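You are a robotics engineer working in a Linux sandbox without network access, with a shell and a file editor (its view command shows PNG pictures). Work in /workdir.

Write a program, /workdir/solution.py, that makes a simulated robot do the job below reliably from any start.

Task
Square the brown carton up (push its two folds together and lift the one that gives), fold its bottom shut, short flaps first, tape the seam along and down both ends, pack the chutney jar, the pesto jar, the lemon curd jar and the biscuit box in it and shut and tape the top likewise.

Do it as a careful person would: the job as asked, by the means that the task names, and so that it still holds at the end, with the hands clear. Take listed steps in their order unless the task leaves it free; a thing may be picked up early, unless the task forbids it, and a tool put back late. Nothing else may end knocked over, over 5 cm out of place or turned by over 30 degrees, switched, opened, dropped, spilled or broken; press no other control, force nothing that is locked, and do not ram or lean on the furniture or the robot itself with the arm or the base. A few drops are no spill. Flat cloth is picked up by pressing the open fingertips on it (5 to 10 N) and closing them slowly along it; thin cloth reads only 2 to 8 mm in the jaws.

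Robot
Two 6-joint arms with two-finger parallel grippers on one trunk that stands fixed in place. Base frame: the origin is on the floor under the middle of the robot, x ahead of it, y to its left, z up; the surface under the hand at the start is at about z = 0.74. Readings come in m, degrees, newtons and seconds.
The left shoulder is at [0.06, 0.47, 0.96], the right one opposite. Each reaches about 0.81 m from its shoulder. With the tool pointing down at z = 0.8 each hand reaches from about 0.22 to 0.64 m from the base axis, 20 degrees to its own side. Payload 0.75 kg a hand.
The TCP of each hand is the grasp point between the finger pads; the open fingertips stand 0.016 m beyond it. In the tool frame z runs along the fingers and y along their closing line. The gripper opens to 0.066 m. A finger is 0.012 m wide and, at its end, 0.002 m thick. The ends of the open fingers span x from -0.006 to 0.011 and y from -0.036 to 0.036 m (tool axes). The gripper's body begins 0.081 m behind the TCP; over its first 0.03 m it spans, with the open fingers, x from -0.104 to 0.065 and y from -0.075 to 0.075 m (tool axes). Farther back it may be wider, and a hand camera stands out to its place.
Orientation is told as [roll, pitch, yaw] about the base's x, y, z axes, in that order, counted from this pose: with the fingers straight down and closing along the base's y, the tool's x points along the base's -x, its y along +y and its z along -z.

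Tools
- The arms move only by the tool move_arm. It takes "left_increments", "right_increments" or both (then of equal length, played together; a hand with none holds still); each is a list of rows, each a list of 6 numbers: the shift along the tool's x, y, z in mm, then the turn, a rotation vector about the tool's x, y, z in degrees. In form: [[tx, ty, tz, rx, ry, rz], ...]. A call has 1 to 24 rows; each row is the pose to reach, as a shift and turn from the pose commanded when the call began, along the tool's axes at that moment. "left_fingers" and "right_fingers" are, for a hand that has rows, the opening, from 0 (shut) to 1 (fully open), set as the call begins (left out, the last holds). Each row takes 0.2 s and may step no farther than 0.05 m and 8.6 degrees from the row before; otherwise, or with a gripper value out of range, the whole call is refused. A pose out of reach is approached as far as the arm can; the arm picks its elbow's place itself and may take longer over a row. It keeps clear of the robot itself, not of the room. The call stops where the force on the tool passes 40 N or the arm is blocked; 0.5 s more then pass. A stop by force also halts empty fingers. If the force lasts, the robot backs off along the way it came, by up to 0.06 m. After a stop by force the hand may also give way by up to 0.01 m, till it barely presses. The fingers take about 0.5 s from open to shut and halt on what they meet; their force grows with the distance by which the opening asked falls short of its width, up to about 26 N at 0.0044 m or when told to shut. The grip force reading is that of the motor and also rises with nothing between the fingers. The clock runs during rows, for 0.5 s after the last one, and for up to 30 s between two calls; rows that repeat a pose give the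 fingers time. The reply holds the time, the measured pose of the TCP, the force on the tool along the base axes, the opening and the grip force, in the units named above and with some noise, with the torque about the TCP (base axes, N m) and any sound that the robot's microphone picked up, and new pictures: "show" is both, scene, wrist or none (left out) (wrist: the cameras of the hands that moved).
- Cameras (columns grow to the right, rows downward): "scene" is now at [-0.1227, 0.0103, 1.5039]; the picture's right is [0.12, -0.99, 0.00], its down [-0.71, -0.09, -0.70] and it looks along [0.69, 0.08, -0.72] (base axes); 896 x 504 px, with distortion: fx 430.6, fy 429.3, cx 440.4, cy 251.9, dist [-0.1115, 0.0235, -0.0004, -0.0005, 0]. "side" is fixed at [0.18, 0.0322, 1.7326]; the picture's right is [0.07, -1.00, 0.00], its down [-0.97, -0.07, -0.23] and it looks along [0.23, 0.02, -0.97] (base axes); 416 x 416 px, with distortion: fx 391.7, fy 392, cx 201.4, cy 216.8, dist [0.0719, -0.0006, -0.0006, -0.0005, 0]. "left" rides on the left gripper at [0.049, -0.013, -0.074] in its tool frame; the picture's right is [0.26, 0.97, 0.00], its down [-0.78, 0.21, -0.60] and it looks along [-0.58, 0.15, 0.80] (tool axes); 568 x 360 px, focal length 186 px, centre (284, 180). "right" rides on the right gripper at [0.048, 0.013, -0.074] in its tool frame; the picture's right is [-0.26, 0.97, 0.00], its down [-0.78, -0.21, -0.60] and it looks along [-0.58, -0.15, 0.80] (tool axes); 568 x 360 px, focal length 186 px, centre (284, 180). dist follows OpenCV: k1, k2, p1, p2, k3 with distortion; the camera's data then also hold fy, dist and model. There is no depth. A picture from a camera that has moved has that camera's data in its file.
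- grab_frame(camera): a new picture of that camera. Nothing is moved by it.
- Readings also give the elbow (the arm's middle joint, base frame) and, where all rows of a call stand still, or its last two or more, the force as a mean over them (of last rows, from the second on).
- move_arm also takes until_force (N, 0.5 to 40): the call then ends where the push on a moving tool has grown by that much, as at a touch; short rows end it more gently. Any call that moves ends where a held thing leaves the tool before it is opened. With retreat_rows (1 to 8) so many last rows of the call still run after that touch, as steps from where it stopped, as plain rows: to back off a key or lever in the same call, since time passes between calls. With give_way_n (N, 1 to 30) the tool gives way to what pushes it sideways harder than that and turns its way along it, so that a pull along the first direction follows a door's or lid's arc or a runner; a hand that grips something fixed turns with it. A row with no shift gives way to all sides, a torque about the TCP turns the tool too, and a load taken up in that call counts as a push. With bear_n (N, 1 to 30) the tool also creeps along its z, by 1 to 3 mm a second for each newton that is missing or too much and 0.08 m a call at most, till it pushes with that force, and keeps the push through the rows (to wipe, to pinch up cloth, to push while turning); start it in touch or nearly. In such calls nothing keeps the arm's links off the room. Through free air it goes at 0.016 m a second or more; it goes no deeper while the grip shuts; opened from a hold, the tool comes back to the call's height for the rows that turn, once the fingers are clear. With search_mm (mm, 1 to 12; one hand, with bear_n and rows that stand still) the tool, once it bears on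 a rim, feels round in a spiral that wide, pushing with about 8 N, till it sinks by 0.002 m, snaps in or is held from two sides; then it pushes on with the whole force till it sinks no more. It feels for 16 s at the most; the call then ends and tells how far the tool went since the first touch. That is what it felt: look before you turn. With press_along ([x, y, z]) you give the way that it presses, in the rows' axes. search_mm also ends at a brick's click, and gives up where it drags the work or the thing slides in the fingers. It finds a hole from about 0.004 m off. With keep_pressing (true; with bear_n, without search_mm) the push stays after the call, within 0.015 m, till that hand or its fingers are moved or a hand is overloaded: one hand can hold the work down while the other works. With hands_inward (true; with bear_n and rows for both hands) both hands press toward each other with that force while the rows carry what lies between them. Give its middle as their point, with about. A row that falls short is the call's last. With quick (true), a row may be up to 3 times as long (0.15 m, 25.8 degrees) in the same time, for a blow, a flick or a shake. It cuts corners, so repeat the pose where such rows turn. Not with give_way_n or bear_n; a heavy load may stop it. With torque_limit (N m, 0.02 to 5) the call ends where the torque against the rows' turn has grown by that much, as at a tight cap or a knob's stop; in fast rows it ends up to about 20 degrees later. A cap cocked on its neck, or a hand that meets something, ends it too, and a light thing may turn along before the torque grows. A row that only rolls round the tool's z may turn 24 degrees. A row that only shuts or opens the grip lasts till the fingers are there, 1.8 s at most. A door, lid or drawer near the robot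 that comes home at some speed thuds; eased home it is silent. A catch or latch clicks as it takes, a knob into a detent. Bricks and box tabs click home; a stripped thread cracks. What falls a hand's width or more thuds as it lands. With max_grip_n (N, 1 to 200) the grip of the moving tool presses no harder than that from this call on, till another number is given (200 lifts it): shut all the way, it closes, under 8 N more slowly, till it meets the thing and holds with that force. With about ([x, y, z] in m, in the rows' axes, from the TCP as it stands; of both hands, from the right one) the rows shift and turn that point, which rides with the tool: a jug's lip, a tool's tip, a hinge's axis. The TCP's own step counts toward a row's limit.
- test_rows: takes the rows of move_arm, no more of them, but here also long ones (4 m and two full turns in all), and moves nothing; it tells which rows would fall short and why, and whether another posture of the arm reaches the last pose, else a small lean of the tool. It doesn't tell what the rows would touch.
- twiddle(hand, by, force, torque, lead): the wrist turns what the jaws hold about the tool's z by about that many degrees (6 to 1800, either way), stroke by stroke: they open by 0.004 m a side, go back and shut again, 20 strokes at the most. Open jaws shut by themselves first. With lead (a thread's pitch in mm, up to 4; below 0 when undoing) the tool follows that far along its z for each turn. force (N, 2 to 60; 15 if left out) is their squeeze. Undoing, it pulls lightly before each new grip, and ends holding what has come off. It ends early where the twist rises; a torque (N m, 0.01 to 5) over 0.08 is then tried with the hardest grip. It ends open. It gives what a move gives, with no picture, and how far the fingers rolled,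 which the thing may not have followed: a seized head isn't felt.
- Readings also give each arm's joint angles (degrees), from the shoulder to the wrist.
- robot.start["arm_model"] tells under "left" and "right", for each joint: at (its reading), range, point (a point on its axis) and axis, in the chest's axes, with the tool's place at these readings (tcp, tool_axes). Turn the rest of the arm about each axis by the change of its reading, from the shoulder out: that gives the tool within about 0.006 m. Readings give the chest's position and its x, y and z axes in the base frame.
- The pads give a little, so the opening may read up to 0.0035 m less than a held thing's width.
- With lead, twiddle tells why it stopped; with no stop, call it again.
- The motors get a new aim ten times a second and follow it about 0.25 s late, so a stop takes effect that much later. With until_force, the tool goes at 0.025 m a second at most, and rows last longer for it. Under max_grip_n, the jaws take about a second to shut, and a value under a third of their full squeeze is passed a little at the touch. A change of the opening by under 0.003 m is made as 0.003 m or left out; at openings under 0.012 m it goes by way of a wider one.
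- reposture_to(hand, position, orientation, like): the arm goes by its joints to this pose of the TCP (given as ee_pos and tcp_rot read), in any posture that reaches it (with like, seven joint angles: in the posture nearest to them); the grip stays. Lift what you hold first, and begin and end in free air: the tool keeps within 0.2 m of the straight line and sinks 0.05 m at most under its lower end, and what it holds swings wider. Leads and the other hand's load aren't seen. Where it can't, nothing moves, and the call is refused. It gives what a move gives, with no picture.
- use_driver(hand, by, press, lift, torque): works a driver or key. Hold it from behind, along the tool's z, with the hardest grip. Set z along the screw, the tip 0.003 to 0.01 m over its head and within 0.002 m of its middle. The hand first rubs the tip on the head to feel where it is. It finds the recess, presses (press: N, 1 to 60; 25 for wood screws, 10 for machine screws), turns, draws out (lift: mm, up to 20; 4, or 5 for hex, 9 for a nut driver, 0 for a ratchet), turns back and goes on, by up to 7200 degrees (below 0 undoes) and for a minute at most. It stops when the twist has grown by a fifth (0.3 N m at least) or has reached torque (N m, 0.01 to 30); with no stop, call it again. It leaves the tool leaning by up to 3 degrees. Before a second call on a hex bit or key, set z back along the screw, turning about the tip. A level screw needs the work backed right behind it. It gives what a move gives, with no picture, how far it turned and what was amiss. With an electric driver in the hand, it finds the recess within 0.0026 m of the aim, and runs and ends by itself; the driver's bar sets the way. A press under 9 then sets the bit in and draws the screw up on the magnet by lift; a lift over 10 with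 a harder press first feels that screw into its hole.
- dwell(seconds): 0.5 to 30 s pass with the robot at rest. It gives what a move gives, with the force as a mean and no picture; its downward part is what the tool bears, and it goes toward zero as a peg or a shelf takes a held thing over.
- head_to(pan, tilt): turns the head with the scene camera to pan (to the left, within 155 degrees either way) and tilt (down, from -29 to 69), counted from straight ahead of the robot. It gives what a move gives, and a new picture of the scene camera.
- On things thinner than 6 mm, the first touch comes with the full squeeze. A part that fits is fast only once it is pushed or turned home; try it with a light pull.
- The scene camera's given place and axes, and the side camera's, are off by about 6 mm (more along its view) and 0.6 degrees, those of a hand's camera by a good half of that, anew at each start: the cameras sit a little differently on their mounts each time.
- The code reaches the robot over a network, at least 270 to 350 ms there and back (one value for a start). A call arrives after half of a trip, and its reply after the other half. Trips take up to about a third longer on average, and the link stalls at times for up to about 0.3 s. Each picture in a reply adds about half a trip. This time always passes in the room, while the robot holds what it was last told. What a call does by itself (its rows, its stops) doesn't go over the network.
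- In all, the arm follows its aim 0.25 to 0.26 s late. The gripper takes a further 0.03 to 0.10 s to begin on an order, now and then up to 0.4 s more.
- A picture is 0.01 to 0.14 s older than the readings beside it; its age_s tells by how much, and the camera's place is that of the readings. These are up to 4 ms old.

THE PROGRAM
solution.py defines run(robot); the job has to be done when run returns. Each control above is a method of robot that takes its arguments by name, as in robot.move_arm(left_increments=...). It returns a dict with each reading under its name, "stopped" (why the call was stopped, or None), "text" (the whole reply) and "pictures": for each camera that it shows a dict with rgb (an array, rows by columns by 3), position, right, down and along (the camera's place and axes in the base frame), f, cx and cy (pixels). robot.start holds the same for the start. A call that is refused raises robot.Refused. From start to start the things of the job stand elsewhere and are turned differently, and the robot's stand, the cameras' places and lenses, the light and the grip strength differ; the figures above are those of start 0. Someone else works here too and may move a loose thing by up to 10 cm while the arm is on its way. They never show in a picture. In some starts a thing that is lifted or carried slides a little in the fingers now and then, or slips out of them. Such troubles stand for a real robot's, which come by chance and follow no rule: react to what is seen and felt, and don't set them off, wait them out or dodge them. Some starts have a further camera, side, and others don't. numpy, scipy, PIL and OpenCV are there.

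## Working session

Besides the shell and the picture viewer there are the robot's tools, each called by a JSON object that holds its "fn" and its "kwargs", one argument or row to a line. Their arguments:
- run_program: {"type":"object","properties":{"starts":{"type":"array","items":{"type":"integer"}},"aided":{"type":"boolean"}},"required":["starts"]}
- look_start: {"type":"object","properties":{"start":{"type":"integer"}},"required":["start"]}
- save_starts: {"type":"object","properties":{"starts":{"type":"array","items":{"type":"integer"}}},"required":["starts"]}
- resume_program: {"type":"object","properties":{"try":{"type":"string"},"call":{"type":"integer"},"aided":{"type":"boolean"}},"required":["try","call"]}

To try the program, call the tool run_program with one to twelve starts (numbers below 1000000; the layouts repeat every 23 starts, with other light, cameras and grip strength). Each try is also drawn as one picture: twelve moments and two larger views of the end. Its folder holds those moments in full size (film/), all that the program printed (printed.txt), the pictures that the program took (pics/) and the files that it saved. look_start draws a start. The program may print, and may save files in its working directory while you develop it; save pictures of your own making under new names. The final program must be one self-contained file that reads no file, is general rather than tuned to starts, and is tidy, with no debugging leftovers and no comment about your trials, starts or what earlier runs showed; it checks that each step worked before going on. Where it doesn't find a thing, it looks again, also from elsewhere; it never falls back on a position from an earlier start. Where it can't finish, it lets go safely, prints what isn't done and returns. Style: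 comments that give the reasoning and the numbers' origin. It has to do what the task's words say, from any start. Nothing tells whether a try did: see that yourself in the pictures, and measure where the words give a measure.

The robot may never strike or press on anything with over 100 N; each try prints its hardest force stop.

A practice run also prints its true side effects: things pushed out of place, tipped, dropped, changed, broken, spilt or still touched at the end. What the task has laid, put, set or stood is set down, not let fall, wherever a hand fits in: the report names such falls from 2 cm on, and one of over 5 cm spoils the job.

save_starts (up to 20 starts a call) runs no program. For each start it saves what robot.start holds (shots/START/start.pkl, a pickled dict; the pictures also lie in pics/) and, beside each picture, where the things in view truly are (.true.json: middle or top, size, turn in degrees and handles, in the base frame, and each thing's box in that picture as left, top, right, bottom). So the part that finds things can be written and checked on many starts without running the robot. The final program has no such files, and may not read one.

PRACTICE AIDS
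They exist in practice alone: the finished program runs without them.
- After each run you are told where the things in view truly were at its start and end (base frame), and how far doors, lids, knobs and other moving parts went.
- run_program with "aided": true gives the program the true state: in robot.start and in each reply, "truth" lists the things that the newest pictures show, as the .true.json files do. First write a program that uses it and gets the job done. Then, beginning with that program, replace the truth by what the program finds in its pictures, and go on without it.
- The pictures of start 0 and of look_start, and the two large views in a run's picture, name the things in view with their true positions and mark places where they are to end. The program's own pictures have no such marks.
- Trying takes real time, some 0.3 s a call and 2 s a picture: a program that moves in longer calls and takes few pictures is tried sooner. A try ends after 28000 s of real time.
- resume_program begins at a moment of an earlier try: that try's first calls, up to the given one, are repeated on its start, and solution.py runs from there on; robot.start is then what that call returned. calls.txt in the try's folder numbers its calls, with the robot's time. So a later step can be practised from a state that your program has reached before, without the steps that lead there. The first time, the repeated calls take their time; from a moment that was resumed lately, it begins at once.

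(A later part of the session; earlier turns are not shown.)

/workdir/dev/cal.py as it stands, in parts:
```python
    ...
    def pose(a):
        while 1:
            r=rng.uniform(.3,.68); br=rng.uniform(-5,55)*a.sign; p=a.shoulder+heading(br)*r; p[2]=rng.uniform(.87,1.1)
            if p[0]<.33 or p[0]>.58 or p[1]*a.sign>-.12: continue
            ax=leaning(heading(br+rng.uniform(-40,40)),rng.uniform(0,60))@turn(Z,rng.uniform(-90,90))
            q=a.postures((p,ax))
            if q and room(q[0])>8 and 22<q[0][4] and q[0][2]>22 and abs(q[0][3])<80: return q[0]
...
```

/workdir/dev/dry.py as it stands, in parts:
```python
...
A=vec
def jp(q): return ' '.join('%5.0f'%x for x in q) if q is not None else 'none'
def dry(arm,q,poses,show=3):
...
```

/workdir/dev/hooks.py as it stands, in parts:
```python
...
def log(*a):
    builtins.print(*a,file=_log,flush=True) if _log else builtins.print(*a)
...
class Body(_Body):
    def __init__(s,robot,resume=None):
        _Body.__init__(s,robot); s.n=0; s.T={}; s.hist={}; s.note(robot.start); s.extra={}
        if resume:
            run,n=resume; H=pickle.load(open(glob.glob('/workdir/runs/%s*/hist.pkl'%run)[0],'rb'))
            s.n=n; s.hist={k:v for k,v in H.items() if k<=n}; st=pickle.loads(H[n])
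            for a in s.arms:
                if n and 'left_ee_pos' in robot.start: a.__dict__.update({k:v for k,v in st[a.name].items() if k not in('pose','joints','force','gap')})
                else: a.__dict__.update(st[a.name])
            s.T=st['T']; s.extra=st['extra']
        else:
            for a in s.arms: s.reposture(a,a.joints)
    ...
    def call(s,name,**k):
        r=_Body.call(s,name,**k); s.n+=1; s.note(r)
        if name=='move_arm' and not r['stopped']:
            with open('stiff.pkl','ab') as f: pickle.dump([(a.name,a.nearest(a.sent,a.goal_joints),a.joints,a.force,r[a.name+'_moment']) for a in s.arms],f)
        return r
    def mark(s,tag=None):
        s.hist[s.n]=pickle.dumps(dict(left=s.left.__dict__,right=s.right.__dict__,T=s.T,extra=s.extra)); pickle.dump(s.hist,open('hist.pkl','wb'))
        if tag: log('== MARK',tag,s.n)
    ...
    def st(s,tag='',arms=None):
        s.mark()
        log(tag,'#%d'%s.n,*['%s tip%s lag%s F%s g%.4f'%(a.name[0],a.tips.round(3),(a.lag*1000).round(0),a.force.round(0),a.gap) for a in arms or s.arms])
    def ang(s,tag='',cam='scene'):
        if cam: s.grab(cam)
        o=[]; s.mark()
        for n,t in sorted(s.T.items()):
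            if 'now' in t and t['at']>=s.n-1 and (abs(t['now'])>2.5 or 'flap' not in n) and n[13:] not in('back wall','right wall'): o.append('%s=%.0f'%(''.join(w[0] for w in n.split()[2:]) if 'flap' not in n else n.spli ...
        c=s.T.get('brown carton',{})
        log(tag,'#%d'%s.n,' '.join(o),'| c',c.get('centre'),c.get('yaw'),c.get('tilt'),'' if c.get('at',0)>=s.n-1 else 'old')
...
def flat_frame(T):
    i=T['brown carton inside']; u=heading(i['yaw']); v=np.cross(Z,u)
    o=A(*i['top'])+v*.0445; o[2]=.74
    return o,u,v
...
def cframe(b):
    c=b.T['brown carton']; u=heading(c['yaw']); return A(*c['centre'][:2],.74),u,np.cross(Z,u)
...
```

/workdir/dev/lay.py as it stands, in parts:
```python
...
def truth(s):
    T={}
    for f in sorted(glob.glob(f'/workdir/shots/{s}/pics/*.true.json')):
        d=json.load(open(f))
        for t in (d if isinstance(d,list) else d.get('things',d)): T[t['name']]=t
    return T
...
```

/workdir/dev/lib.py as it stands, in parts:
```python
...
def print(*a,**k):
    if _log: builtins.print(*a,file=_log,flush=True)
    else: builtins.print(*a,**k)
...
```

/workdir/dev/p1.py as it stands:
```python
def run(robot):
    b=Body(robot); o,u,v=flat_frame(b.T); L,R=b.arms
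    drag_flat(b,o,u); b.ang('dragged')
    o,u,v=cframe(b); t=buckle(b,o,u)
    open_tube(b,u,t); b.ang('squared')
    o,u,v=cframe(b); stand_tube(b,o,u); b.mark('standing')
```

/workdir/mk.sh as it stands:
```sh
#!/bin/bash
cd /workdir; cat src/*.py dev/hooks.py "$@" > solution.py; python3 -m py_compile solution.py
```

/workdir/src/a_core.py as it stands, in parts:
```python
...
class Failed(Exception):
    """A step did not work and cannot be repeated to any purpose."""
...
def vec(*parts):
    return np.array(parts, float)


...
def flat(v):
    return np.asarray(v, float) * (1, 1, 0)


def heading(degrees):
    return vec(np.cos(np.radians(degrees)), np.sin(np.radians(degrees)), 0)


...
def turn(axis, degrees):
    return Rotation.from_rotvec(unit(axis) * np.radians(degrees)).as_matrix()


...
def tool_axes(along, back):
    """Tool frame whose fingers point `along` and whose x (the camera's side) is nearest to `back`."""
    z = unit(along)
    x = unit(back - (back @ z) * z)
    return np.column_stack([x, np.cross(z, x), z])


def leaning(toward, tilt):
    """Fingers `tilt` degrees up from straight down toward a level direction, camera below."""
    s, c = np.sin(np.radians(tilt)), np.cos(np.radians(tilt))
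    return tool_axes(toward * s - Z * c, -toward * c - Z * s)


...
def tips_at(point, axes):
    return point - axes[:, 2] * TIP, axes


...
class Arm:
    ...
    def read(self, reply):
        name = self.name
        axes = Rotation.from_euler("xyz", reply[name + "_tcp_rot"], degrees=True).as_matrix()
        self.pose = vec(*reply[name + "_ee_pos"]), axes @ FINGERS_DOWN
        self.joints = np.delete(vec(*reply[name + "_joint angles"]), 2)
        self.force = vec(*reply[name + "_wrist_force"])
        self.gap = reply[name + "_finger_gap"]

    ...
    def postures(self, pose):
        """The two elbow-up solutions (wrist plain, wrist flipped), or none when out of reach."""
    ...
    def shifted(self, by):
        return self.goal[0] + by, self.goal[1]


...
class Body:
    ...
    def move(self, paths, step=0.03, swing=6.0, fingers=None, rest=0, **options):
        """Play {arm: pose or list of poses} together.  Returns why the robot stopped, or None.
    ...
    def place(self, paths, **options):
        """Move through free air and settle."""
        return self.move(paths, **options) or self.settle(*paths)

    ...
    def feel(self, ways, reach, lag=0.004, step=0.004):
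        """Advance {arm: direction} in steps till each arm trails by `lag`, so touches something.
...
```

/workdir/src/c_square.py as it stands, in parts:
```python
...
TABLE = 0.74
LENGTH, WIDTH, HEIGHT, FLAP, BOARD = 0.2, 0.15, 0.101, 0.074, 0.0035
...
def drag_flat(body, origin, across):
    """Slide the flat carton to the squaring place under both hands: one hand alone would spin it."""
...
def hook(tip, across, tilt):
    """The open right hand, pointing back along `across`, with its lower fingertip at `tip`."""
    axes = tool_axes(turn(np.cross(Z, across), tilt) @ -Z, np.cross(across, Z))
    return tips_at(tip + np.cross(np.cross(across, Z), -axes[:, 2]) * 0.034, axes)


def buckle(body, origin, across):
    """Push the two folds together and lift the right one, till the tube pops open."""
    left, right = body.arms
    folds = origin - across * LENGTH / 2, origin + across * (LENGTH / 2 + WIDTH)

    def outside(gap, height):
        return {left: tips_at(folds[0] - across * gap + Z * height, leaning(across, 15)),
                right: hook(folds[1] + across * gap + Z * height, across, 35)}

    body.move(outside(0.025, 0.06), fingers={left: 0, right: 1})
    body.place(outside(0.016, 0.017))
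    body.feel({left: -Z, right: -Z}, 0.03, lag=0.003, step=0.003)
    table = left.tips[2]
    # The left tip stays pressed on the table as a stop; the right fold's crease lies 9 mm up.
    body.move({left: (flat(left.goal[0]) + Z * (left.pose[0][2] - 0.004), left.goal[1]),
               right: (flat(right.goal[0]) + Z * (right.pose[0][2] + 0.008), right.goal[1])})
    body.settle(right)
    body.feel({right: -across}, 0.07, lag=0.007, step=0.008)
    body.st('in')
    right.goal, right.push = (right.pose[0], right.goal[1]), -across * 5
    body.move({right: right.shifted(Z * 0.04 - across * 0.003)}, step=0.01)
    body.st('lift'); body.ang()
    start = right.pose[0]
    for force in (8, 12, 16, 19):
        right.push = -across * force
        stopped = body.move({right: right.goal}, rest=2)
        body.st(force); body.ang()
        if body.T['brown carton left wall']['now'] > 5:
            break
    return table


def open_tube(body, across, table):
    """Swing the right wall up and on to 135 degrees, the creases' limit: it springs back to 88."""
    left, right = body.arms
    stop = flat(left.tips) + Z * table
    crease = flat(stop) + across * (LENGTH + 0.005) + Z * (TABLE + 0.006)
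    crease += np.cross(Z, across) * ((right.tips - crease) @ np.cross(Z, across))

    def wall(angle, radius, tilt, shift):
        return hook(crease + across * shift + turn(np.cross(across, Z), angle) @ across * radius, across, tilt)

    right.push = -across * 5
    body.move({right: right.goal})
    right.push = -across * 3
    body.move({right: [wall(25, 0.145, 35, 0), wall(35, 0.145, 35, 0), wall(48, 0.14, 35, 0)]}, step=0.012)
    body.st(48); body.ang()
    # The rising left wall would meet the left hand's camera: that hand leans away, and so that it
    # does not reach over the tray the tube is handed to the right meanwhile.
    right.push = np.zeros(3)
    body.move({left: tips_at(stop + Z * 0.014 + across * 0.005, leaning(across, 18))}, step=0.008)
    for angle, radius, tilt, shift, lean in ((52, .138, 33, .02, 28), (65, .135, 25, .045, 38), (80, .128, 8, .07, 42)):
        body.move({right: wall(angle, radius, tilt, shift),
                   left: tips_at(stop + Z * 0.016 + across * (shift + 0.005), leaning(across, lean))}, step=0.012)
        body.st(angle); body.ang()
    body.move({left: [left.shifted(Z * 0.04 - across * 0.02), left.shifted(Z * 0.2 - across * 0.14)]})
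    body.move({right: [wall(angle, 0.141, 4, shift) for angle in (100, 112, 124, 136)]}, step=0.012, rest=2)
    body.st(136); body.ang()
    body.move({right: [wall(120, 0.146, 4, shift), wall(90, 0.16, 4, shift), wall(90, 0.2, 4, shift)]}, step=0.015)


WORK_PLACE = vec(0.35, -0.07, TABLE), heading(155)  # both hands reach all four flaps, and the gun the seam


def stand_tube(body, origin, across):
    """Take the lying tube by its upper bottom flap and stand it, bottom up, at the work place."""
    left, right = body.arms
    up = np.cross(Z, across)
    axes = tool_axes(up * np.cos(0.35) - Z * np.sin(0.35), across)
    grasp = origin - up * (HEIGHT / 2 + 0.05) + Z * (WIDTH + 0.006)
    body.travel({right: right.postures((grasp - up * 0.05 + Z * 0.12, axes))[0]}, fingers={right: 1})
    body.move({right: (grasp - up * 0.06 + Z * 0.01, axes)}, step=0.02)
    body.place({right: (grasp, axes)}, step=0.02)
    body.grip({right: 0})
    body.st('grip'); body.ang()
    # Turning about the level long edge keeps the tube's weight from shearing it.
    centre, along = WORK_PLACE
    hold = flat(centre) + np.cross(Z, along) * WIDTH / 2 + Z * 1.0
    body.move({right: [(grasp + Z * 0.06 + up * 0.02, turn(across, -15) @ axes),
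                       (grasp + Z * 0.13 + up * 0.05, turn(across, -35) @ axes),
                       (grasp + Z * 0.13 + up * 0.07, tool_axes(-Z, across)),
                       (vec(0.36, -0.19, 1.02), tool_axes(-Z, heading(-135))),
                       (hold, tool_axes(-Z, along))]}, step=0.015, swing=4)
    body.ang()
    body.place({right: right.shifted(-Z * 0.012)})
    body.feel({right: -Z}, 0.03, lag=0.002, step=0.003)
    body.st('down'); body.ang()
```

View /workdir/v/m.png

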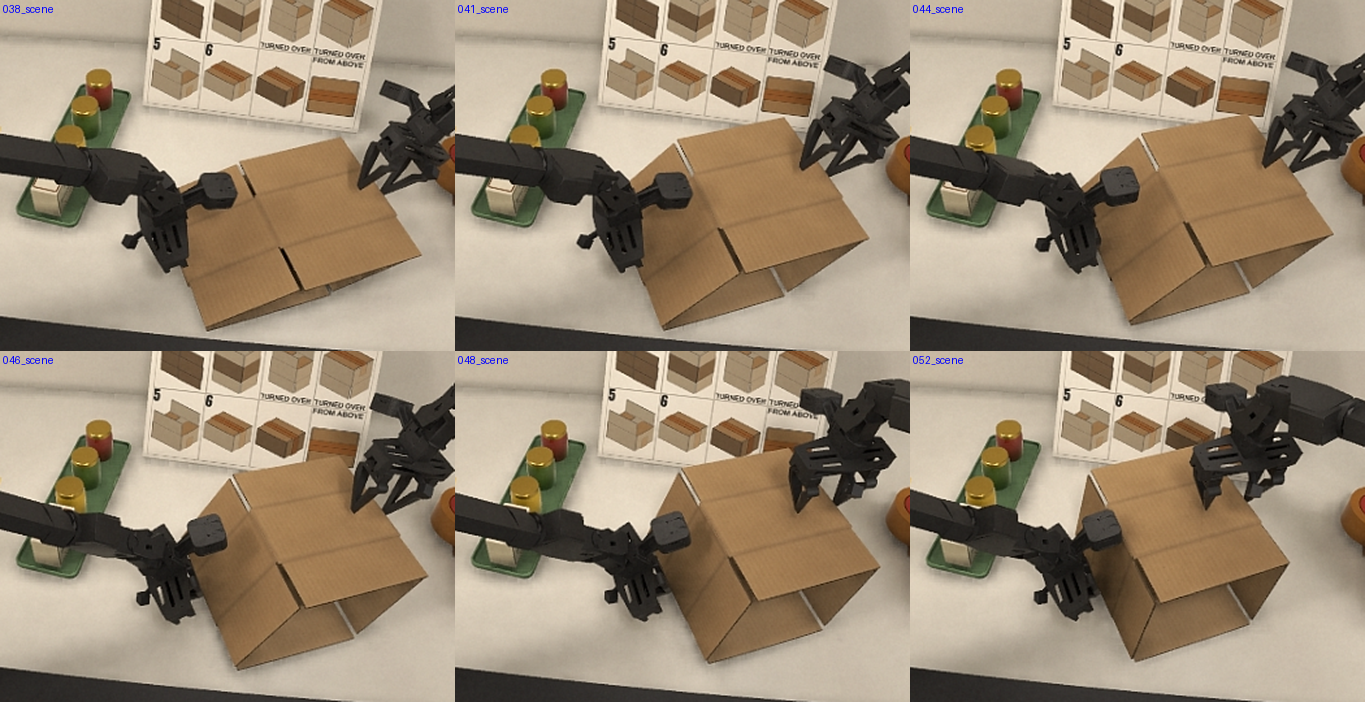

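```bash
cd /workdir && python3 - <<'EOF'
exec(open('/workdir/dev/dry.py').read())
u=heading(-70); v=np.cross(Z,u); stop=vec(.351,.014,.743)
q=L.postures(tips_at(stop,leaning(u,15)))[0]; print(jp(q))
P=[tips_at(stop+Z*.016+u*(s+.005),leaning(u,t)) for s,t in((.02,28),(.045,38),(.07,42))]
P+=[(P[-1][0]+Z*.04-u*.02,P[-1][1]),(P[-1][0]+Z*.2-u*.14,P[-1][1])]
dry(L,q,P,1)
EOF
grep -n "stopped" runs/041*/calls.txt | head; sed -n 40,46p runs/041*/calls.txt | cut -c1-200
```

```text
   56    44    84     6    38   -18
      56    43    87     9    32   -21 [0.352 0.011 0.763]
      56    42    89    13    27   -24 [0.355 0.004 0.768]
      55    41    90    18    22   -30 [ 0.357 -0.002  0.773]
      55    42    91    29    17   -40 [ 0.361 -0.013  0.772]
      55    43    92    48    12   -59 [ 0.365 -0.024  0.772]
      56    46    88    62    11   -72 [ 0.373 -0.046  0.771]
      55    42    91    59    11   -69 [ 0.37  -0.037  0.791]
      55    38    94    55    12   -66 [ 0.366 -0.028  0.811]
      54    33    99    54    13   -65 [ 0.36  -0.012  0.834]
      54    28   103    50    14   -62 [0.354 0.005 0.857]
      53    22   106    47    16   -58 [0.349 0.021 0.879]
      52    17   109    42    17   -54 [0.343 0.037 0.902]
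      52    12   111    39    20   -51 [0.337 0.053 0.925]
      51     7   113    35    23   -47 [0.331 0.069 0.948]
      50     3   115    32    26   -45 [0.325 0.085 0.971]
end    50     3   115    32    26   -45 room 24 minq5 11 maxstep 19
40 51.7 s grab_frame
41 53.2 s move_arm
42 53.6 s grab_frame
43 55.4 s move_arm
44 58.8 s move_arm
45 59.2 s grab_frame
46 62.8 s move_arm
```

```bash
cd /workdir
python3 - <<'EOF'
import sys; sys.path.insert(0,'/workdir/dev')
from lay import truth
import numpy as np
for s in range(23):
    T=truth(s); t=T['pantry tray']; y=np.radians(t['yaw']); u=np.array([np.cos(y),np.sin(y)]); v=np.array([-u[1],u[0]])
    C=[np.array(t['centre'][:2])+u*i*.055+v*j*.17 for i in(1,-1) for j in(1,-1)]; C=sorted(C,key=lambda p:p[1])[:2]; C=sorted(C,key=lambda p:p[0])
    it=sorted([(T[n]['centre'][:2],n[:3]) for n in T if 'jar' in n or 'biscuit' in n])
    g=T.get('red tape gun',{})
    print(s,'trayR',np.round(C[0],2),np.round(C[1],2),' '.join('%s(%.2f,%.2f)'%(n,*p) for p,n in it),'gun',g.get('centre',[0,0])[:2],g.get('yaw'))
EOF
```

```text
0 trayR [0.38 0.18] [0.72 0.13] bis(0.45,0.23) lem(0.53,0.22) pes(0.60,0.20) chu(0.68,0.19) gun [0, 0] None
1 trayR [0.42 0.18] [0.46 0.08] chu(0.48,0.15) pes(0.55,0.17) lem(0.63,0.20) bis(0.70,0.23) gun [0, 0] None
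2 trayR [0.37 0.09] [0.69 0.19] chu(0.39,0.16) pes(0.47,0.18) lem(0.55,0.20) bis(0.62,0.23) gun [0, 0] None
3 trayR [ 0.55 -0.03] [0.6  0.07] bis(0.33,0.15) lem(0.40,0.11) pes(0.47,0.08) chu(0.54,0.04) gun [0, 0] None
4 trayR [0.25 0.13] [0.59 0.12] bis(0.31,0.18) lem(0.39,0.18) pes(0.47,0.18) chu(0.55,0.17) gun [0, 0] None
5 trayR [0.38 0.15] [0.7  0.24] bis(0.42,0.21) lem(0.49,0.24) pes(0.57,0.26) chu(0.65,0.28) gun [0, 0] None
6 trayR [0.39 0.1 ] [0.73 0.08] chu(0.43,0.15) pes(0.51,0.14) lem(0.59,0.14) bis(0.67,0.14) gun [0, 0] NoneTraceback (most recent call last):
  File "<stdin>", line 5, in <module>
KeyError: 'pantry tray'
```

```bash
cd /workdir && python3 - <<'EOF'
import sys; sys.path.insert(0,'/workdir/dev')
from lay import truth
import numpy as np
for s in range(23):
    T=truth(s); t=T.get('pantry tray')
    C=''
    if t:
        y=np.radians(t['yaw']); u=np.array([np.cos(y),np.sin(y)]); v=np.array([-u[1],u[0]]); v*=np.sign(v[0]); u*=np.sign(u[1])
        C=[np.round(np.array(t['centre'][:2])-u*.055+v*j*.17,2) for j in(-1,1)]
    it=sorted([(T[n]['centre'][:2],n[:3]) for n in T if 'jar' in n or 'biscuit' in n])
    print(s,*C,' '.join('%s(%.2f,%.2f)'%(n,*p) for p,n in it),[n for n in T if 'carton' not in n and 'jar' not in n and 'bisc' not in n and 'tray' not in n])
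EOF
ls shots/1/pics; python3 dev/lay.py
```

```text
0 [0.38 0.18] [0.72 0.13] bis(0.45,0.23) lem(0.53,0.22) pes(0.60,0.20) chu(0.68,0.19) []
1 [0.46 0.08] [0.78 0.2 ] chu(0.48,0.15) pes(0.55,0.17) lem(0.63,0.20) bis(0.70,0.23) ['yellow napkin']
2 [0.37 0.09] [0.69 0.19] chu(0.39,0.16) pes(0.47,0.18) lem(0.55,0.20) bis(0.62,0.23) []
3 [0.25 0.13] [ 0.55 -0.03] bis(0.33,0.15) lem(0.40,0.11) pes(0.47,0.08) chu(0.54,0.04) []
4 [0.25 0.13] [0.59 0.12] bis(0.31,0.18) lem(0.39,0.18) pes(0.47,0.18) chu(0.55,0.17) []
5 [0.38 0.15] [0.7  0.24] bis(0.42,0.21) lem(0.49,0.24) pes(0.57,0.26) chu(0.65,0.28) []
6 [0.39 0.1 ] [0.73 0.08] chu(0.43,0.15) pes(0.51,0.14) lem(0.59,0.14) bis(0.67,0.14) ['yellow napkin']
7 chu(0.46,0.13) pes(0.54,0.14) lem(0.62,0.15) bis(0.70,0.17) ['yellow napkin']
8 chu(0.37,0.17) pes(0.45,0.19) lem(0.53,0.21) bis(0.60,0.22) ['yellow napkin']
9 [0.35 0.05] [0.69 0.08] chu(0.39,0.11) pes(0.47,0.12) lem(0.55,0.12) bis(0.63,0.13) ['yellow napkin']
10 [0.38 0.02] [0.72 0.05] chu(0.42,0.08) pes(0.50,0.09) lem(0.58,0.10) bis(0.66,0.10) ['yellow napkin']
11 [0.24 0.15] [ 0.52 -0.04] bis(0.32,0.16) lem(0.39,0.12) pes(0.45,0.07) chu(0.52,0.03) ['leaflet']
12 [0.32 0.14] [0.66 0.15] bis(0.38,0.20) lem(0.46,0.20) pes(0.54,0.20) chu(0.62,0.20) []
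13 [0.34 0.08] [0.66 0.19] bis(0.38,0.15) lem(0.45,0.18) pes(0.53,0.20) chu(0.60,0.23) []
14 [0.3  0.12] [0.64 0.06] chu(0.35,0.17) pes(0.43,0.15) lem(0.51,0.14) bis(0.59,0.13) []
15 [0.38 0.1 ] [0.72 0.11] chu(0.42,0.16) pes(0.50,0.16) lem(0.58,0.16) bis(0.66,0.16) ['yellow napkin']
16 [0.36 0.1 ] [0.7  0.07] bis(0.42,0.15) lem(0.50,0.14) pes(0.58,0.14) chu(0.66,0.13) ['red tape gun']
17 [0.3  0.15] [0.63 0.05] chu(0.36,0.19) pes(0.43,0.16) lem(0.51,0.14) bis(0.59,0.12) ['yellow napkin']
18 bis(0.40,0.18) lem(0.47,0.14) pes(0.54,0.11) chu(0.61,0.08) ['yellow napkin']
19 bis(0.40,0.17) lem(0.48,0.15) pes(0.55,0.12) chu(0.63,0.09) ['yellow napkin', 'red tape gun']
20 [0.33 0.08] [0.66 0.17] bis(0.37,0.15) lem(0.45,0.17) pes(0.53,0.19) chu(0.61,0.21) []
21 [0.29 0.16] [0.62 0.13] bis(0.35,0.21) lem(0.43,0.20) pes(0.51,0.20) chu(0.59,0.19) []
22 [0.36 0.07] [0.7  0.08] chu(0.40,0.12) pes(0.48,0.13) lem(0.56,0.13) bis(0.64,0.14) []
000_left.json
000_left.png
000_left.true.json
000_right.json
000_right.png
000_right.true.json
000_scene.json
000_scene.png
000_scene.true.json
000_side.json
000_side.png
000_side.true.json
```

```bash
cd /workdir && python3 - <<'EOF'
exec(open('/workdir/dev/dry.py').read())
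u=heading(-70); v=np.cross(Z,u); stop=vec(.351,.014,.743)
def pts(p):
    P=[A(x,y,z) for x in(-.02,.02) for y in(-.075,.075) for z in(-.081,-.111)]+[A(x,y,z) for x in(-.104,) for y in(-.022,.022) for z in(-.085,-.125)]+[A(.065,y,-.08) for y in(-.025,.025)]
    return np.array([p[0]+p[1]@t for t in P])
for lat0,lat1 in((0,0),(.3,.5),(.4,.6),(.45,.45),(-.3,-.3)):
    print('lat',lat0,lat1)
    for s,t in((0,15),(.02,28),(.045,36),(.07,42)):
        lat=lat0+(lat1-lat0)*s/.07
        tip=stop+Z*.012+u*s; p=tips_at(tip,tool_axes(-Z+u*np.tan(np.radians(t))+v*lat,-u)); P=pts(p)-tip
        print('  ',jp(L.postures(p)[0]),'maxwall %.0f'%np.degrees(np.arctan2(P[:,2]+.012,P@u).min()),'low',(P+tip)[P[:,2].argmin()],'cam',(P+tip)[-1])
EOF
```

```text
lat 0 0
      56    42    84     6    39   -18 maxwall 61 low [0.298 0.088 0.831] cam [0.345 0.105 0.831]
      55    41    92    19    21   -31 maxwall 74 low [0.299 0.083 0.809] cam [0.346 0.1   0.809]
      55    43    92    40    13   -51 maxwall 81 low [0.306 0.066 0.794] cam [0.353 0.083 0.794]
      55    46    89    68    10   -78 maxwall 86 low [0.313 0.045 0.783] cam [0.36  0.063 0.783]
lat 0.3 0.5
      63    42    87   -24    37     9 maxwall 59 low [0.245 0.022 0.819] cam [0.323 0.096 0.836]
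      63    41    94   -43    21    26 maxwall 70 low [0.283 0.076 0.8  ] cam [0.327 0.092 0.817]
      64    43    93   -69    17    50 maxwall 77 low [0.292 0.059 0.785] cam [0.335 0.075 0.805]
      65    46    90   -90    17    68 maxwall 82 low [0.302 0.04  0.774] cam [0.344 0.055 0.797]
lat 0.4 0.6
      65    43    87   -33    38    17 maxwall 57 low [0.24  0.019 0.81 ] cam [0.316 0.093 0.836]
      65    42    93   -54    25    35 maxwall 69 low [0.242 0.017 0.795] cam [0.322 0.089 0.818]
      66    44    93   -75    22    54 maxwall 75 low [0.249 0.003 0.783] cam [0.331 0.072 0.807]
      66    47    89   -89    22    66 maxwall 81 low [ 0.258 -0.015  0.772] cam [0.34  0.053 0.799]
lat 0.45 0.45
      66    43    87   -37    40    20 maxwall 56 low [0.238 0.018 0.806] cam [0.313 0.092 0.836]
      65    42    94   -53    25    35 maxwall 69 low [0.243 0.017 0.796] cam [0.323 0.089 0.818]
      65    43    93   -71    18    51 maxwall 77 low [0.291 0.058 0.785] cam [0.334 0.074 0.806]
      64    46    90   -90    14    69 maxwall 83 low [0.303 0.04  0.775] cam [0.346 0.056 0.795]
lat -0.3 -0.3
      49    46    78    27    51   -35 maxwall 59 low [0.428 0.088 0.819] cam [0.365 0.111 0.821]
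      49    44    86    42    37   -49 maxwall 71 low [0.361 0.104 0.801] cam [0.361 0.104 0.801]
      49    46    86    56    30   -61 maxwall 79 low [0.363 0.086 0.788] cam [0.363 0.086 0.788]
      50    49    84    68    27   -71 maxwall 85 low [0.367 0.065 0.777] cam [0.367 0.065 0.777]
```

```bash
cd /workdir && python3 - <<'EOF'
import re
s=open('src/c_square.py').read()
a=s.index('def open_tube'); b=s.index('WORK_PLACE =')
s=s[:a]+'''def open_tube(body, across, table):
    """Swing the right wall up and on to 135 degrees, the creases' limit: it springs back to 88."""
    left, right = body.arms
    stop, up = flat(left.tips) + Z * table, np.cross(Z, across)
    crease = flat(right.tips) - across * (WIDTH - 0.032) + Z * (TABLE + 0.004)

    def wall(angle, radius, tilt, shift):
        """The hook's fingertip on the outer face of the right wall."""
        swing = turn(-up, angle)
        return hook(crease + across * shift + swing @ (across * radius - Z * 0.007), across, tilt)

    def roof(angle, shift, press):
        """The other fingertip on the upper wall, which it carries along by friction."""
        corner = crease + across * shift + turn(-up, angle) @ across * WIDTH
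        return hook(corner + across * 0.010 - Z * (0.006 + press), across, 8)

    right.push = -across * 5
    body.move({right: right.goal})
    right.push = -across * 3
    body.move({right: [wall(25, 0.145, 35, 0), wall(35, 0.145, 35, 0), wall(48, 0.142, 35, 0)]}, step=0.012)
    body.st(48); body.ang()
    # The rising left wall would meet the left hand's camera: that hand leans away, a little sideways
    # to keep its wrist bent, and so that it does not reach over the tray the tube is handed on.
    right.push = np.zeros(3)
    for angle, tilt, shift, lean in ((48, 35, 0.01, 15), (50, 33, 0.045, 22), (62, 25, 0.07, 33), (78, 12, 0.09, 40)):
        axes = tool_axes(across * np.tan(np.radians(lean)) - up * shift * 3 - Z, -across)
        body.move({right: wall(angle, 0.14, tilt, shift),
                   left: tips_at(stop + Z * 0.012 + across * shift, axes)}, step=0.012)
        body.st(angle); body.ang()
    body.move({right: roof(80, shift, 0.004)})
    body.st(80); body.ang()
    body.move({left: [left.shifted(Z * 0.06 - across * 0.02), tips_at(stop + Z * 0.25 - across * 0.06, leaning(across, 10))]})
    body.ang('left away')
    body.move({right: [roof(angle, shift, 0.004) for angle in (92, 104, 116, 126, 136)]}, step=0.012, rest=2)
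    body.st(136); body.ang()
    body.move({right: [roof(120, shift, 0), roof(105, shift, -0.003), roof(90, shift, -0.01), roof(90, shift, -0.05)]}, step=0.015)


'''+s[b:]
open('src/c_square.py','w').write(s)
h=open('dev/hooks.py').read()
h=h.replace("        if name=='move_arm' and not r['stopped']:\n            with open('stiff.pkl'","        for a in s.arms:\n            if a.name+'_increments' in k and abs(a.joints[4])<18: log('   !! %s q5=%.0f at %d'%(a.name,a.joints[4],s.n))\n        if 0:\n            with open('stiff.pkl'")
open('dev/hooks.py','w').write(h)
EOF
./mk.sh dev/p1.py
```

```text
(no output)
```

{"fn": "run_program", "kwargs": {
  "starts": [0],
  "aided": true
}}

```text
start 0: the program ran to its end; ended at 110 s after 76 calls; force stops 0; side effects: none; picture: runs/042_start0/film.png
truly, at the start (base frame, m): brown carton middle [0.358, 0.006, 0.742], turned -72.0 degrees; chutney jar middle [0.684, 0.192, 0.778], turned 73.0 degrees; brown carton inside top [0.316, -0.008, 0.818], turned -72.0 degrees; pesto jar middle [0.605, 0.204, 0.778], turned 82.0 degrees; lemon curd jar middle [0.526, 0.217, 0.778], turned 91.0 degrees; biscuit box middle [0.447, 0.229, 0.774], turned 81.0 degrees; brown carton back bottom flap middle [0.319, -0.164, 0.751], turned to 0.0 degrees (shut 90.0, open 0.0); brown carton back wall middle [0.404, -0.137, 0.751], turned to 178.0 degrees (shut 90.0, open 0.0); brown carton front bottom flap middle [0.274, -0.021, 0.742], turned to 0.0 degrees (shut 90.0, open 0.0); brown carton left bottom flap middle [0.27, 0.004, 0.748], turned to 0.0 degrees (shut 90.0, open 0.0); brown carton left wall middle [0.351, 0.03, 0.748], turned to 2.0 degrees (shut 90.0, open 0.0); brown carton back top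 flap middle [0.488, -0.11, 0.751], turned to 0.0 degrees (shut 90.0, open 0.0); brown carton front top flap middle [0.443, 0.033, 0.742], turned to 0.0 degrees (shut 90.0, open 0.0); brown carton left top flap middle [0.432, 0.055, 0.748], turned to 0.0 degrees (shut 90.0, open 0.0); pantry tray middle [0.558, 0.212, 0.746], turned 81.0 degrees
truly, at the end (base frame, m): brown carton middle [0.397, -0.118, 0.742], turned -69.0 degrees; chutney jar middle [0.684, 0.192, 0.778], turned 73.0 degrees; brown carton inside top [0.356, -0.134, 0.818], turned -69.0 degrees; pesto jar middle [0.605, 0.204, 0.778], turned 82.0 degrees; lemon curd jar middle [0.526, 0.217, 0.778], turned 91.0 degrees; biscuit box middle [0.447, 0.229, 0.774], turned 81.0 degrees; brown carton left bottom flap middle [0.309, -0.125, 0.748], turned to 0.0 degrees (shut 90.0, open 0.0); brown carton front bottom flap middle [0.314, -0.15, 0.742], turned to 0.0 degrees (shut 90.0, open 0.0); brown carton left wall middle [0.388, -0.095, 0.748], turned to 2.0 degrees (shut 90.0, open 0.0); brown carton back bottom flap middle [0.368, -0.29, 0.751], turned to 0.0 degrees (shut 90.0, open 0.0); brown carton left top flap middle [0.468, -0.064, 0.748], turned to 0.0 degrees (shut 90.0, open 0.0); brown carton front top flap middle [0.48, -0.086, 0.742], turned to 0.0 degrees (shut 90.0, open 0.0); brown carton back wall middle [0.451, -0.258, 0.751], turned to 178.0 degrees (shut 90.0, open 0.0); brown carton back top flap middle [0.534, -0.226, 0.751], turned to 0.0 degrees (shut 90.0, open 0.0); pantry tray middle [0.558, 0.212, 0.746], turned 81.0 degrees
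truly, parts that move: brown carton back bottom flap turns from 90 (shut) to 0 (open) degrees: 0 at the start, 0 to 0 on the way, 0 at the end; brown carton back wall turns from 90 (shut) to 0 (open) degrees: 178 at the start, 178 to 178 on the way, 178 at the end; brown carton front bottom flap turns from 90 (shut) to 0 (open) degrees: 0 at the start, 0 to 0 on the way, 0 at the end; brown carton left bottom flap turns from 90 (shut) to 0 (open) degrees: 0 at the start, 0 to 0 on the way, 0 at the end; brown carton left wall turns from 90 (shut) to 0 (open) degrees: 2 at the start, 2 to 2 on the way, 2 at the end; brown carton back top flap turns from 90 (shut) to 0 (open) degrees: 0 at the start, 0 to 0 on the way, 0 at the end; brown carton front top flap turns from 90 (shut) to 0 (open) degrees: 0 at the start, 0 to 0 on the way, 0 at the end; brown carton left top flap turns from 90 (shut) to 0 (open) degrees: 0 at the start, 0 to 0 on the way, 0 at the end
```

```bash
cd /workdir && ./L | cut -c1-170 | tail -n +12
```

```text
19 #33 l tip[0.347 0.012 0.743] lag[-1.  3. -4.] F[-2.  3.  9.] g0.0000 r tip[ 0.44  -0.238  0.821] lag[ 20. -45.  -7.] F[ 1.  1. -3.] g0.0659
 #34 lw=2 | c [0.383, -0.08, 0.742] -69.0 0 
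48 #36 l tip[0.347 0.012 0.743] lag[-1.  3. -4.] F[-2.  4. 10.] g0.0000 r tip[ 0.42  -0.189  0.864] lag[ 4. -6.  0.] F[-0.  0. -5.] g0.0659
 #37 lw=2 | c [0.383, -0.08, 0.742] -69.0 0 
48 #38 l tip[0.349 0.002 0.753] lag[2. 1. 2.] F[-5.  7.  2.] g0.0000 r tip[ 0.429 -0.204  0.865] lag[-2.  1. -2.] F[-2. -0. -3.] g0.0659
 #39 lw=2 | c [0.386, -0.089, 0.742] -69.0 0 
50 #40 l tip[ 0.362 -0.03   0.754] lag[ 1. -0.  1.] F[-6.  7.  3.] g0.0000 r tip[ 0.439 -0.233  0.867] lag[-2.  1. -2.] F[-1.  1. -5.] g0.0659
 #41 lw=2 | c [0.386, -0.089, 0.742] -69.0 0 
62 #42 l tip[ 0.372 -0.052  0.754] lag[-0. -1.  0.] F[ 1. -0.  4.] g0.0000 r tip[ 0.439 -0.231  0.88 ] lag[-1. -1. -1.] F[ 1.  0. -4.] g0.0659
 #43 lw=2 | c [0.391, -0.099, 0.742] -69.0 0 
78 #44 l tip[ 0.381 -0.072  0.755] lag[-1. -0. -1.] F[-4.  4.  3.] g0.0000 r tip[ 0.431 -0.213  0.888] lag[ 0. -1. -2.] F[ 1. -0. -4.] g0.0659
 #45 lw=2 | c [0.398, -0.119, 0.742] -69.0 0 
80 #46 l tip[ 0.381 -0.072  0.755] lag[-2.  1. -1.] F[-3.  4.  3.] g0.0000 r tip[ 0.432 -0.213  0.89 ] lag[-1. -1. -4.] F[-4. -3. -1.] g0.0659
 #47 lw=2 | c [0.398, -0.119, 0.742] -69.0 0 
left away #49 lw=2 | c [0.397, -0.118, 0.742] -69.0 0 
136 #50 l tip[0.327 0.067 0.995] lag[-1.  1. -2.] F[ 1.  0. -3.] g0.0000 r tip[ 0.384 -0.088  0.843] lag[-1. -1. -0.] F[-4. -5.  1.] g0.0659
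 #51 lw=2 | c [0.397, -0.118, 0.742] -69.0 0 
squared #53 lw=2 | c [0.397, -0.118, 0.742] -69.0 0 
grip #58 l tip[0.327 0.067 0.999] lag[-1.  1. -7.] F[ 1. -2. -1.] g0.0000 r tip[ 0.318 -0.147  0.89 ] lag[-1. -1.  1.] F[-0. -2.  2.] g0.0000
 #59 lw=2 | c [0.397, -0.118, 0.742] -69.0 0 
 #63 lw=2 | c [0.397, -0.118, 0.742] -69.0 0 
down #75 l tip[0.328 0.067 1.003] lag[ -2.   1. -10.] F[ 1. -1. -1.] g0.0000 r tip[ 0.319 -0.138  0.942] lag[-0. -0. -0.] F[2. 0. 2.] g0.0000
 #76 lw=2 | c [0.397, -0.118, 0.742] -69.0 0 
== MARK standing 76
```

```bash
cd /workdir && ./L | cut -c1-170 | head -13; python3 dev/mont.py last scene 1.3 4 380,200,680,420 2:10
```

```text
/workdir/runs/042_start0/ 02:31
dragged #8 lw=2 | c [0.388, -0.093, 0.742] -69.0 0 
in #24 l tip[0.346 0.014 0.743] lag[ 0.  1. -4.] F[-4.  8. 11.] g0.0000 r tip[ 0.462 -0.286  0.774] lag[-3.  8. -2.] F[ 8. -3. -5.] g0.0659
lift #25 l tip[0.347 0.014 0.743] lag[-0.  2. -4.] F[-3.  5.  9.] g0.0000 r tip[ 0.457 -0.273  0.816] lag[  4. -10.  -2.] F[-0.  0. -5.] g0.0659
 #26 lw=2 | c [0.383, -0.079, 0.742] -69.0 0 
8 #27 l tip[0.347 0.013 0.743] lag[-0.  2. -4.] F[-3.  4.  9.] g0.0000 r tip[ 0.454 -0.266  0.818] lag[  7. -17.  -3.] F[ 0. -0. -4.] g0.0659
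 #28 lw=2 | c [0.383, -0.079, 0.742] -69.0 0 
12 #29 l tip[0.347 0.013 0.743] lag[-0.  2. -4.] F[-3.  5.  8.] g0.0000 r tip[ 0.45  -0.256  0.819] lag[ 11. -27.  -5.] F[ 4.  1. -4.] g0.0659
 #30 lw=2 | c [0.383, -0.08, 0.742] -69.0 0 
16 #31 l tip[0.347 0.012 0.743] lag[-0.  3. -4.] F[-1.  4.  9.] g0.0000 r tip[ 0.445 -0.245  0.821] lag[ 16. -38.  -7.] F[ 5.  1. -4.] g0.0659
 #32 lw=2 | c [0.383, -0.08, 0.742] -69.0 0 
19 #33 l tip[0.347 0.012 0.743] lag[-1.  3. -4.] F[-2.  3.  9.] g0.0000 r tip[ 0.44  -0.238  0.821] lag[ 20. -45.  -7.] F[ 1.  1. -3.] g0.0659
 #34 lw=2 | c [0.383, -0.08, 0.742] -69.0 0 
/workdir/runs/042_start0 8 (1560, 572)
```

View /workdir/v/m.png

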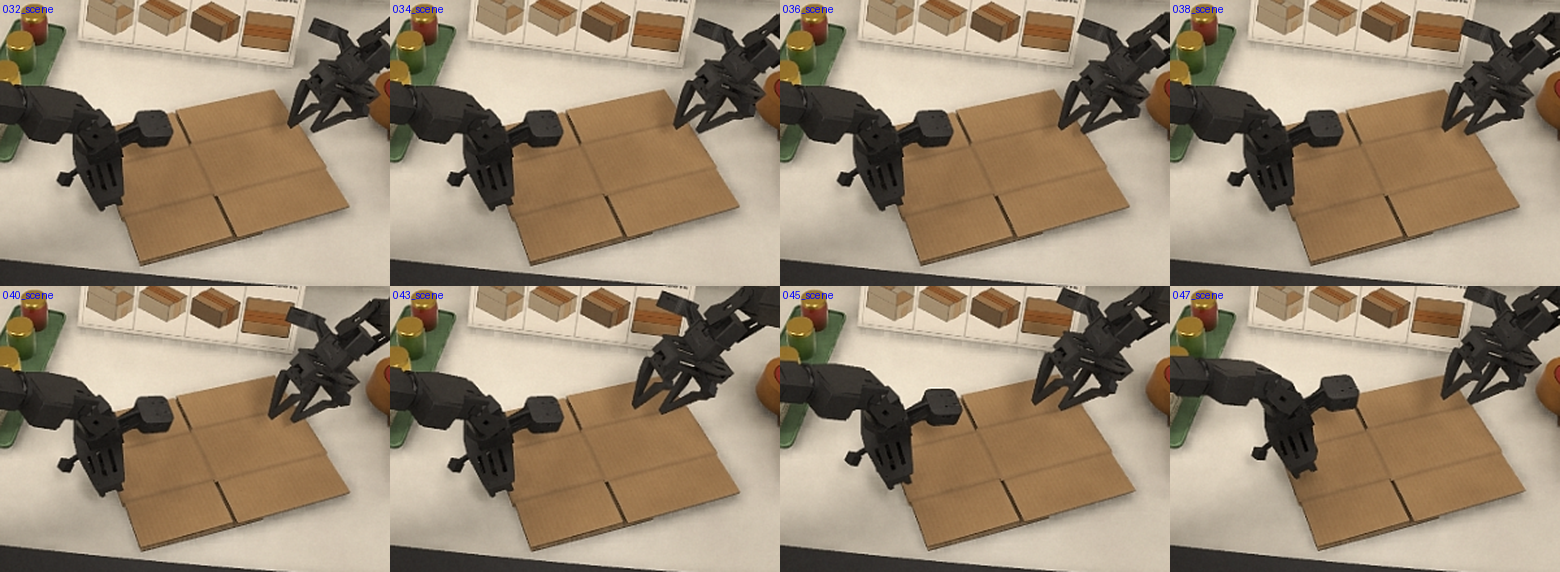

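```bash
cd /workdir
python3 - <<'EOF'
s=open('src/c_square.py').read()
a=s.index('def buckle'); b=s.index('def open_tube')
s=s[:a]+'''def buckle(body, origin, across):
    """Push the two folds together and lift the right one, till the tube pops open.

    Returns where the left fingertip stands on the table and where the right wall's crease lies.
    """
    left, right = body.arms
    folds = origin - across * LENGTH / 2, origin + across * (LENGTH / 2 + WIDTH)

    def outside(gap, height):
        return {left: tips_at(folds[0] - across * gap + Z * height, leaning(across, 15)),
                right: hook(folds[1] + across * gap + Z * height, across, 35)}

    body.move(outside(0.025, 0.06), fingers={left: 0, right: 1})
    body.place(outside(0.016, 0.017))
    body.feel({left: -Z, right: -Z}, 0.03, lag=0.003, step=0.003)
    stop, floor, axes = left.tips, flat(right.goal[0]) + Z * right.pose[0][2], right.goal[1]
    body.move({left: (flat(left.goal[0]) + Z * (left.pose[0][2] - 0.004), left.goal[1])})

    # The push only buckles the carton where it acts on the crease itself, in the middle of the 7 mm
    # edge: higher up the tip slips over it, lower down it presses the carton shut.
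    height = 0.0055
    for _ in range(6):
        body.move({right: (floor + Z * (height + 0.002), axes)})
        body.place({right: (floor + Z * height, axes)})
        if not body.feel({right: -across}, 0.08, lag=0.007, step=0.008):
            height -= 0.002
        else:
            right.goal, right.push = (right.pose[0], axes), -across * 6
            body.move({right: right.goal}, rest=1)
            fold = right.pose[0]
            body.st('in %.4f'%(fold[2]-floor[2]))
            outcome = lift_fold(body, fold, across)
            log(outcome)
            if outcome == "open":
                return stop, flat(fold) - across * (WIDTH - 0.034) + Z * (TABLE + 0.004)
            height += -0.002 if outcome == "slipped" else 0.0015
            floor = floor + across * ((fold - floor) @ across + 0.016)
        right.push = np.zeros(3)
        body.move({right: (flat(floor) + Z * max(right.goal[0][2], floor[2] + 0.01), axes)})
    raise Failed("the flat carton did not buckle open")


def lift_fold(body, fold, across):
    """Lift the pushed fold along the right wall's arc.  Tells "open", "slipped" or "shut"."""
    right = body.right
    axes = right.goal[1]

    def go(rise, force):
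        """Returns by how much the hand is ahead of the arc."""
        right.push = -across * force
        body.move({right: (fold + Z * rise - across * (WIDTH - np.sqrt(WIDTH ** 2 - rise ** 2)), axes)},
                  step=0.01, rest=1)
        body.st('%.3f %d'%(rise,force),[right]); body.ang()
        return right.lag @ across

    # Once the carton hangs, its weight helps to open it.
    for rise, force in ((0.015, 6), (0.025, 11), (0.035, 15), (0.04, 18), (0.04, 12), (0.05, 6)):
        if go(rise, force) > 0.009:
            return "slipped"
    # At this height the fold of a carton that is still flat lies 14 mm outside the arc.
    ahead = go(0.08, 5)
    if ahead > 0.009:
        return "slipped"
    if ahead > -0.007:
        return "open"
    go(0.04, 5)
    go(0.002, 5)
    return "shut"


'''+s[b:]
s=s.replace('def open_tube(body, across, table):','def open_tube(body, stop, crease, across):')
s=s.replace('''    stop, up = flat(left.tips) + Z * table, np.cross(Z, across)
    crease = flat(right.tips) - across * (WIDTH - 0.032) + Z * (TABLE + 0.004)
''','''    up = np.cross(Z, across)
''')
s=s.replace('''    right.push = -across * 5
    body.move({right: right.goal})
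    right.push = -across * 3
    body.move({right: [wall(25, 0.145, 35, 0), wall(35, 0.145, 35, 0), wall(48, 0.142, 35, 0)]}, step=0.012)''','''    right.push = -across * 3
    body.move({right: [wall(40, 0.147, 35, 0), wall(48, 0.142, 35, 0)]}, step=0.012)''')
s=s.replace("flat(fold) - across * (WIDTH - 0.034)","flat(fold) - across * (WIDTH - 0.020)")
open('src/c_square.py','w').write(s)
EOF
cat > dev/p1.py <<'EOF'
def run(robot):
    b=Body(robot); o,u,v=flat_frame(b.T); L,R=b.arms
    drag_flat(b,o,u); b.ang('dragged')
    o,u,v=cframe(b); stop,crease=buckle(b,o,u); o,u_,v=cframe(b); log('crease',crease,'true',o+u_*.1)
    open_tube(b,stop,crease,u); b.ang('squared')
    if b.T['brown carton left wall']['now']<70: return
    o,u,v=cframe(b); stand_tube(b,o,u); b.mark('standing')
EOF
./mk.sh dev/p1.py; python3 -c "
exec(open('/workdir/dev/dry.py').read())
u=heading(-70); p=hook(0*Z,u,35)[0]; print(p@u,p[2])"
```

```text
-0.018673946524208982 0.032608031544559435
```

{"fn": "run_program", "kwargs": {
  "starts": [0],
  "aided": true
}}

```text
start 0: the program crashed; ended at 73 s after 60 calls; force stops 0; side effects: carton is still touched; carton right is still touched; carton left is still touched; picture: runs/043_start0/film.png
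truly, at the start (base frame, m): brown carton middle [0.358, 0.006, 0.742], turned -72.0 degrees; chutney jar middle [0.684, 0.192, 0.778], turned 73.0 degrees; brown carton inside top [0.316, -0.008, 0.818], turned -72.0 degrees; pesto jar middle [0.605, 0.204, 0.778], turned 82.0 degrees; lemon curd jar middle [0.526, 0.217, 0.778], turned 91.0 degrees; biscuit box middle [0.447, 0.229, 0.774], turned 81.0 degrees; brown carton back bottom flap middle [0.319, -0.164, 0.751], turned to 0.0 degrees (shut 90.0, open 0.0); brown carton back wall middle [0.404, -0.137, 0.751], turned to 178.0 degrees (shut 90.0, open 0.0); brown carton front bottom flap middle [0.274, -0.021, 0.742], turned to 0.0 degrees (shut 90.0, open 0.0); brown carton left bottom flap middle [0.27, 0.004, 0.748], turned to 0.0 degrees (shut 90.0, open 0.0); brown carton left wall middle [0.351, 0.03, 0.748], turned to 2.0 degrees (shut 90.0, open 0.0); brown carton back top flap middle [0.488, -0.11, 0.751], turned to 0.0 degrees (shut 90.0, open 0.0); brown carton front top flap middle [0.443, 0.033, 0.742], turned to 0.0 degrees (shut 90.0, open 0.0); brown carton left top flap middle [0.432, 0.055, 0.748], turned to 0.0 degrees (shut 90.0, open 0.0); pantry tray middle [0.558, 0.212, 0.746], turned 81.0 degrees
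truly, at the end (base frame, m): brown carton middle [0.384, -0.078, 0.754], turned -72.0 degrees; chutney jar middle [0.684, 0.192, 0.778], turned 73.0 degrees; brown carton inside top [0.339, -0.082, 0.83], turned -72.0 degrees; pesto jar middle [0.605, 0.204, 0.778], turned 82.0 degrees; lemon curd jar middle [0.526, 0.217, 0.778], turned 91.0 degrees; biscuit box middle [0.447, 0.229, 0.774], turned 81.0 degrees; brown carton right wall middle [0.438, -0.243, 0.779], turned to 2.0 degrees (shut 90.0, open 0.0); brown carton back wall middle [0.43, -0.218, 0.782], turned to 178.0 degrees (shut 90.0, open 0.0); brown carton left wall middle [0.376, -0.053, 0.758], turned to 2.0 degrees (shut 90.0, open 0.0); brown carton right bottom flap middle [0.357, -0.269, 0.779], turned to 0.0 degrees (shut 90.0, open 0.0); brown carton right top flap middle [0.519, -0.216, 0.779], turned to -0.0 degrees (shut 90.0, open 0.0); brown carton back bottom flap middle [0.346, -0.246, 0.782], turned to 0.0 degrees (shut 90.0, open 0.0); brown carton left top flap middle [0.457, -0.027, 0.758], turned to 0.0 degrees (shut 90.0, open 0.0); brown carton left bottom flap middle [0.296, -0.08, 0.758], turned to 0.0 degrees (shut 90.0, open 0.0); brown carton back top flap middle [0.514, -0.191, 0.782], turned to 0.0 degrees (shut 90.0, open 0.0); brown carton front top flap middle [0.469, -0.05, 0.754], turned to -0.0 degrees (shut 90.0, open 0.0)
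truly, parts that move: brown carton back bottom flap turns from 90 (shut) to 0 (open) degrees: 0 at the start, 0 to 0 on the way, 0 at the end; brown carton back wall turns from 90 (shut) to 0 (open) degrees: 178 at the start, 177.9 to 178 on the way, 178 at the end; brown carton front bottom flap turns from 90 (shut) to 0 (open) degrees: 0 at the start, 0 to 0 on the way, 0 at the end; brown carton left bottom flap turns from 90 (shut) to 0 (open) degrees: 0 at the start, 0 to 0 on the way, 0 at the end; brown carton left wall turns from 90 (shut) to 0 (open) degrees: 2 at the start, 2 to 2.1 on the way, 2 at the end; brown carton back top flap turns from 90 (shut) to 0 (open) degrees: 0 at the start, 0 to 0 on the way, 0 at the end; brown carton front top flap turns from 90 (shut) to 0 (open) degrees: 0 at the start, 0 to 0 on the way, -0 at the end; brown carton left top flap turns from 90 (shut) to 0 (open) degrees: 0 at the start, 0 to 0 on the way, 0 at the end
Traceback (most recent call last):
  File "solution.py", line 513, in run
    o,u,v=cframe(b); stop,crease=buckle(b,o,u); o,u_,v=cframe(b); log('crease',crease,'true',o+u_*.1)
                                 ~~~~~~^^^^^^^
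  File "solution.py", line 354, in buckle
    body.move({right: (flat(floor) + Z * max(right.goal[0][2], floor[2] + 0.01), axes)})
    ~~~~~~~~~^^^^^^^^^^^^^^^^^^^^^^^^^^^^^^^^^^^^^^^^^^^^^^^^^^^^^^^^^^^^^^^^^^^^^^^^^^^
  File "solution.py", line 228, in move
    return self.send({arm: poses + poses[-1:] * rest for arm, poses in rows.items()}, fingers, **options)
           ~~~~~~~~~^^^^^^^^^^^^^^^^^^^^^^^^^^^^^^^^^^^^^^^^^^^^^^^^^^^^^^^^^^^^^^^^^^^^^^^^^^^^^^^^^^^^^
  File "solution.py", line 239, in send
    stopped = self.call("move_arm", **arguments)["stopped"]
              ~~~~~~~~~^^^^^^^^^^^^^^^^^^^^^^^^^
  File "solution.py", line 474, in call
    r=_Body.call(s,name,**k); s.n+=1; s.note(r)
  File "solution.py", line 199, in call
    reply = getattr(self.robot, name)(**arguments)
Refused: row 1 steps farther than a row can; nothing moved
```

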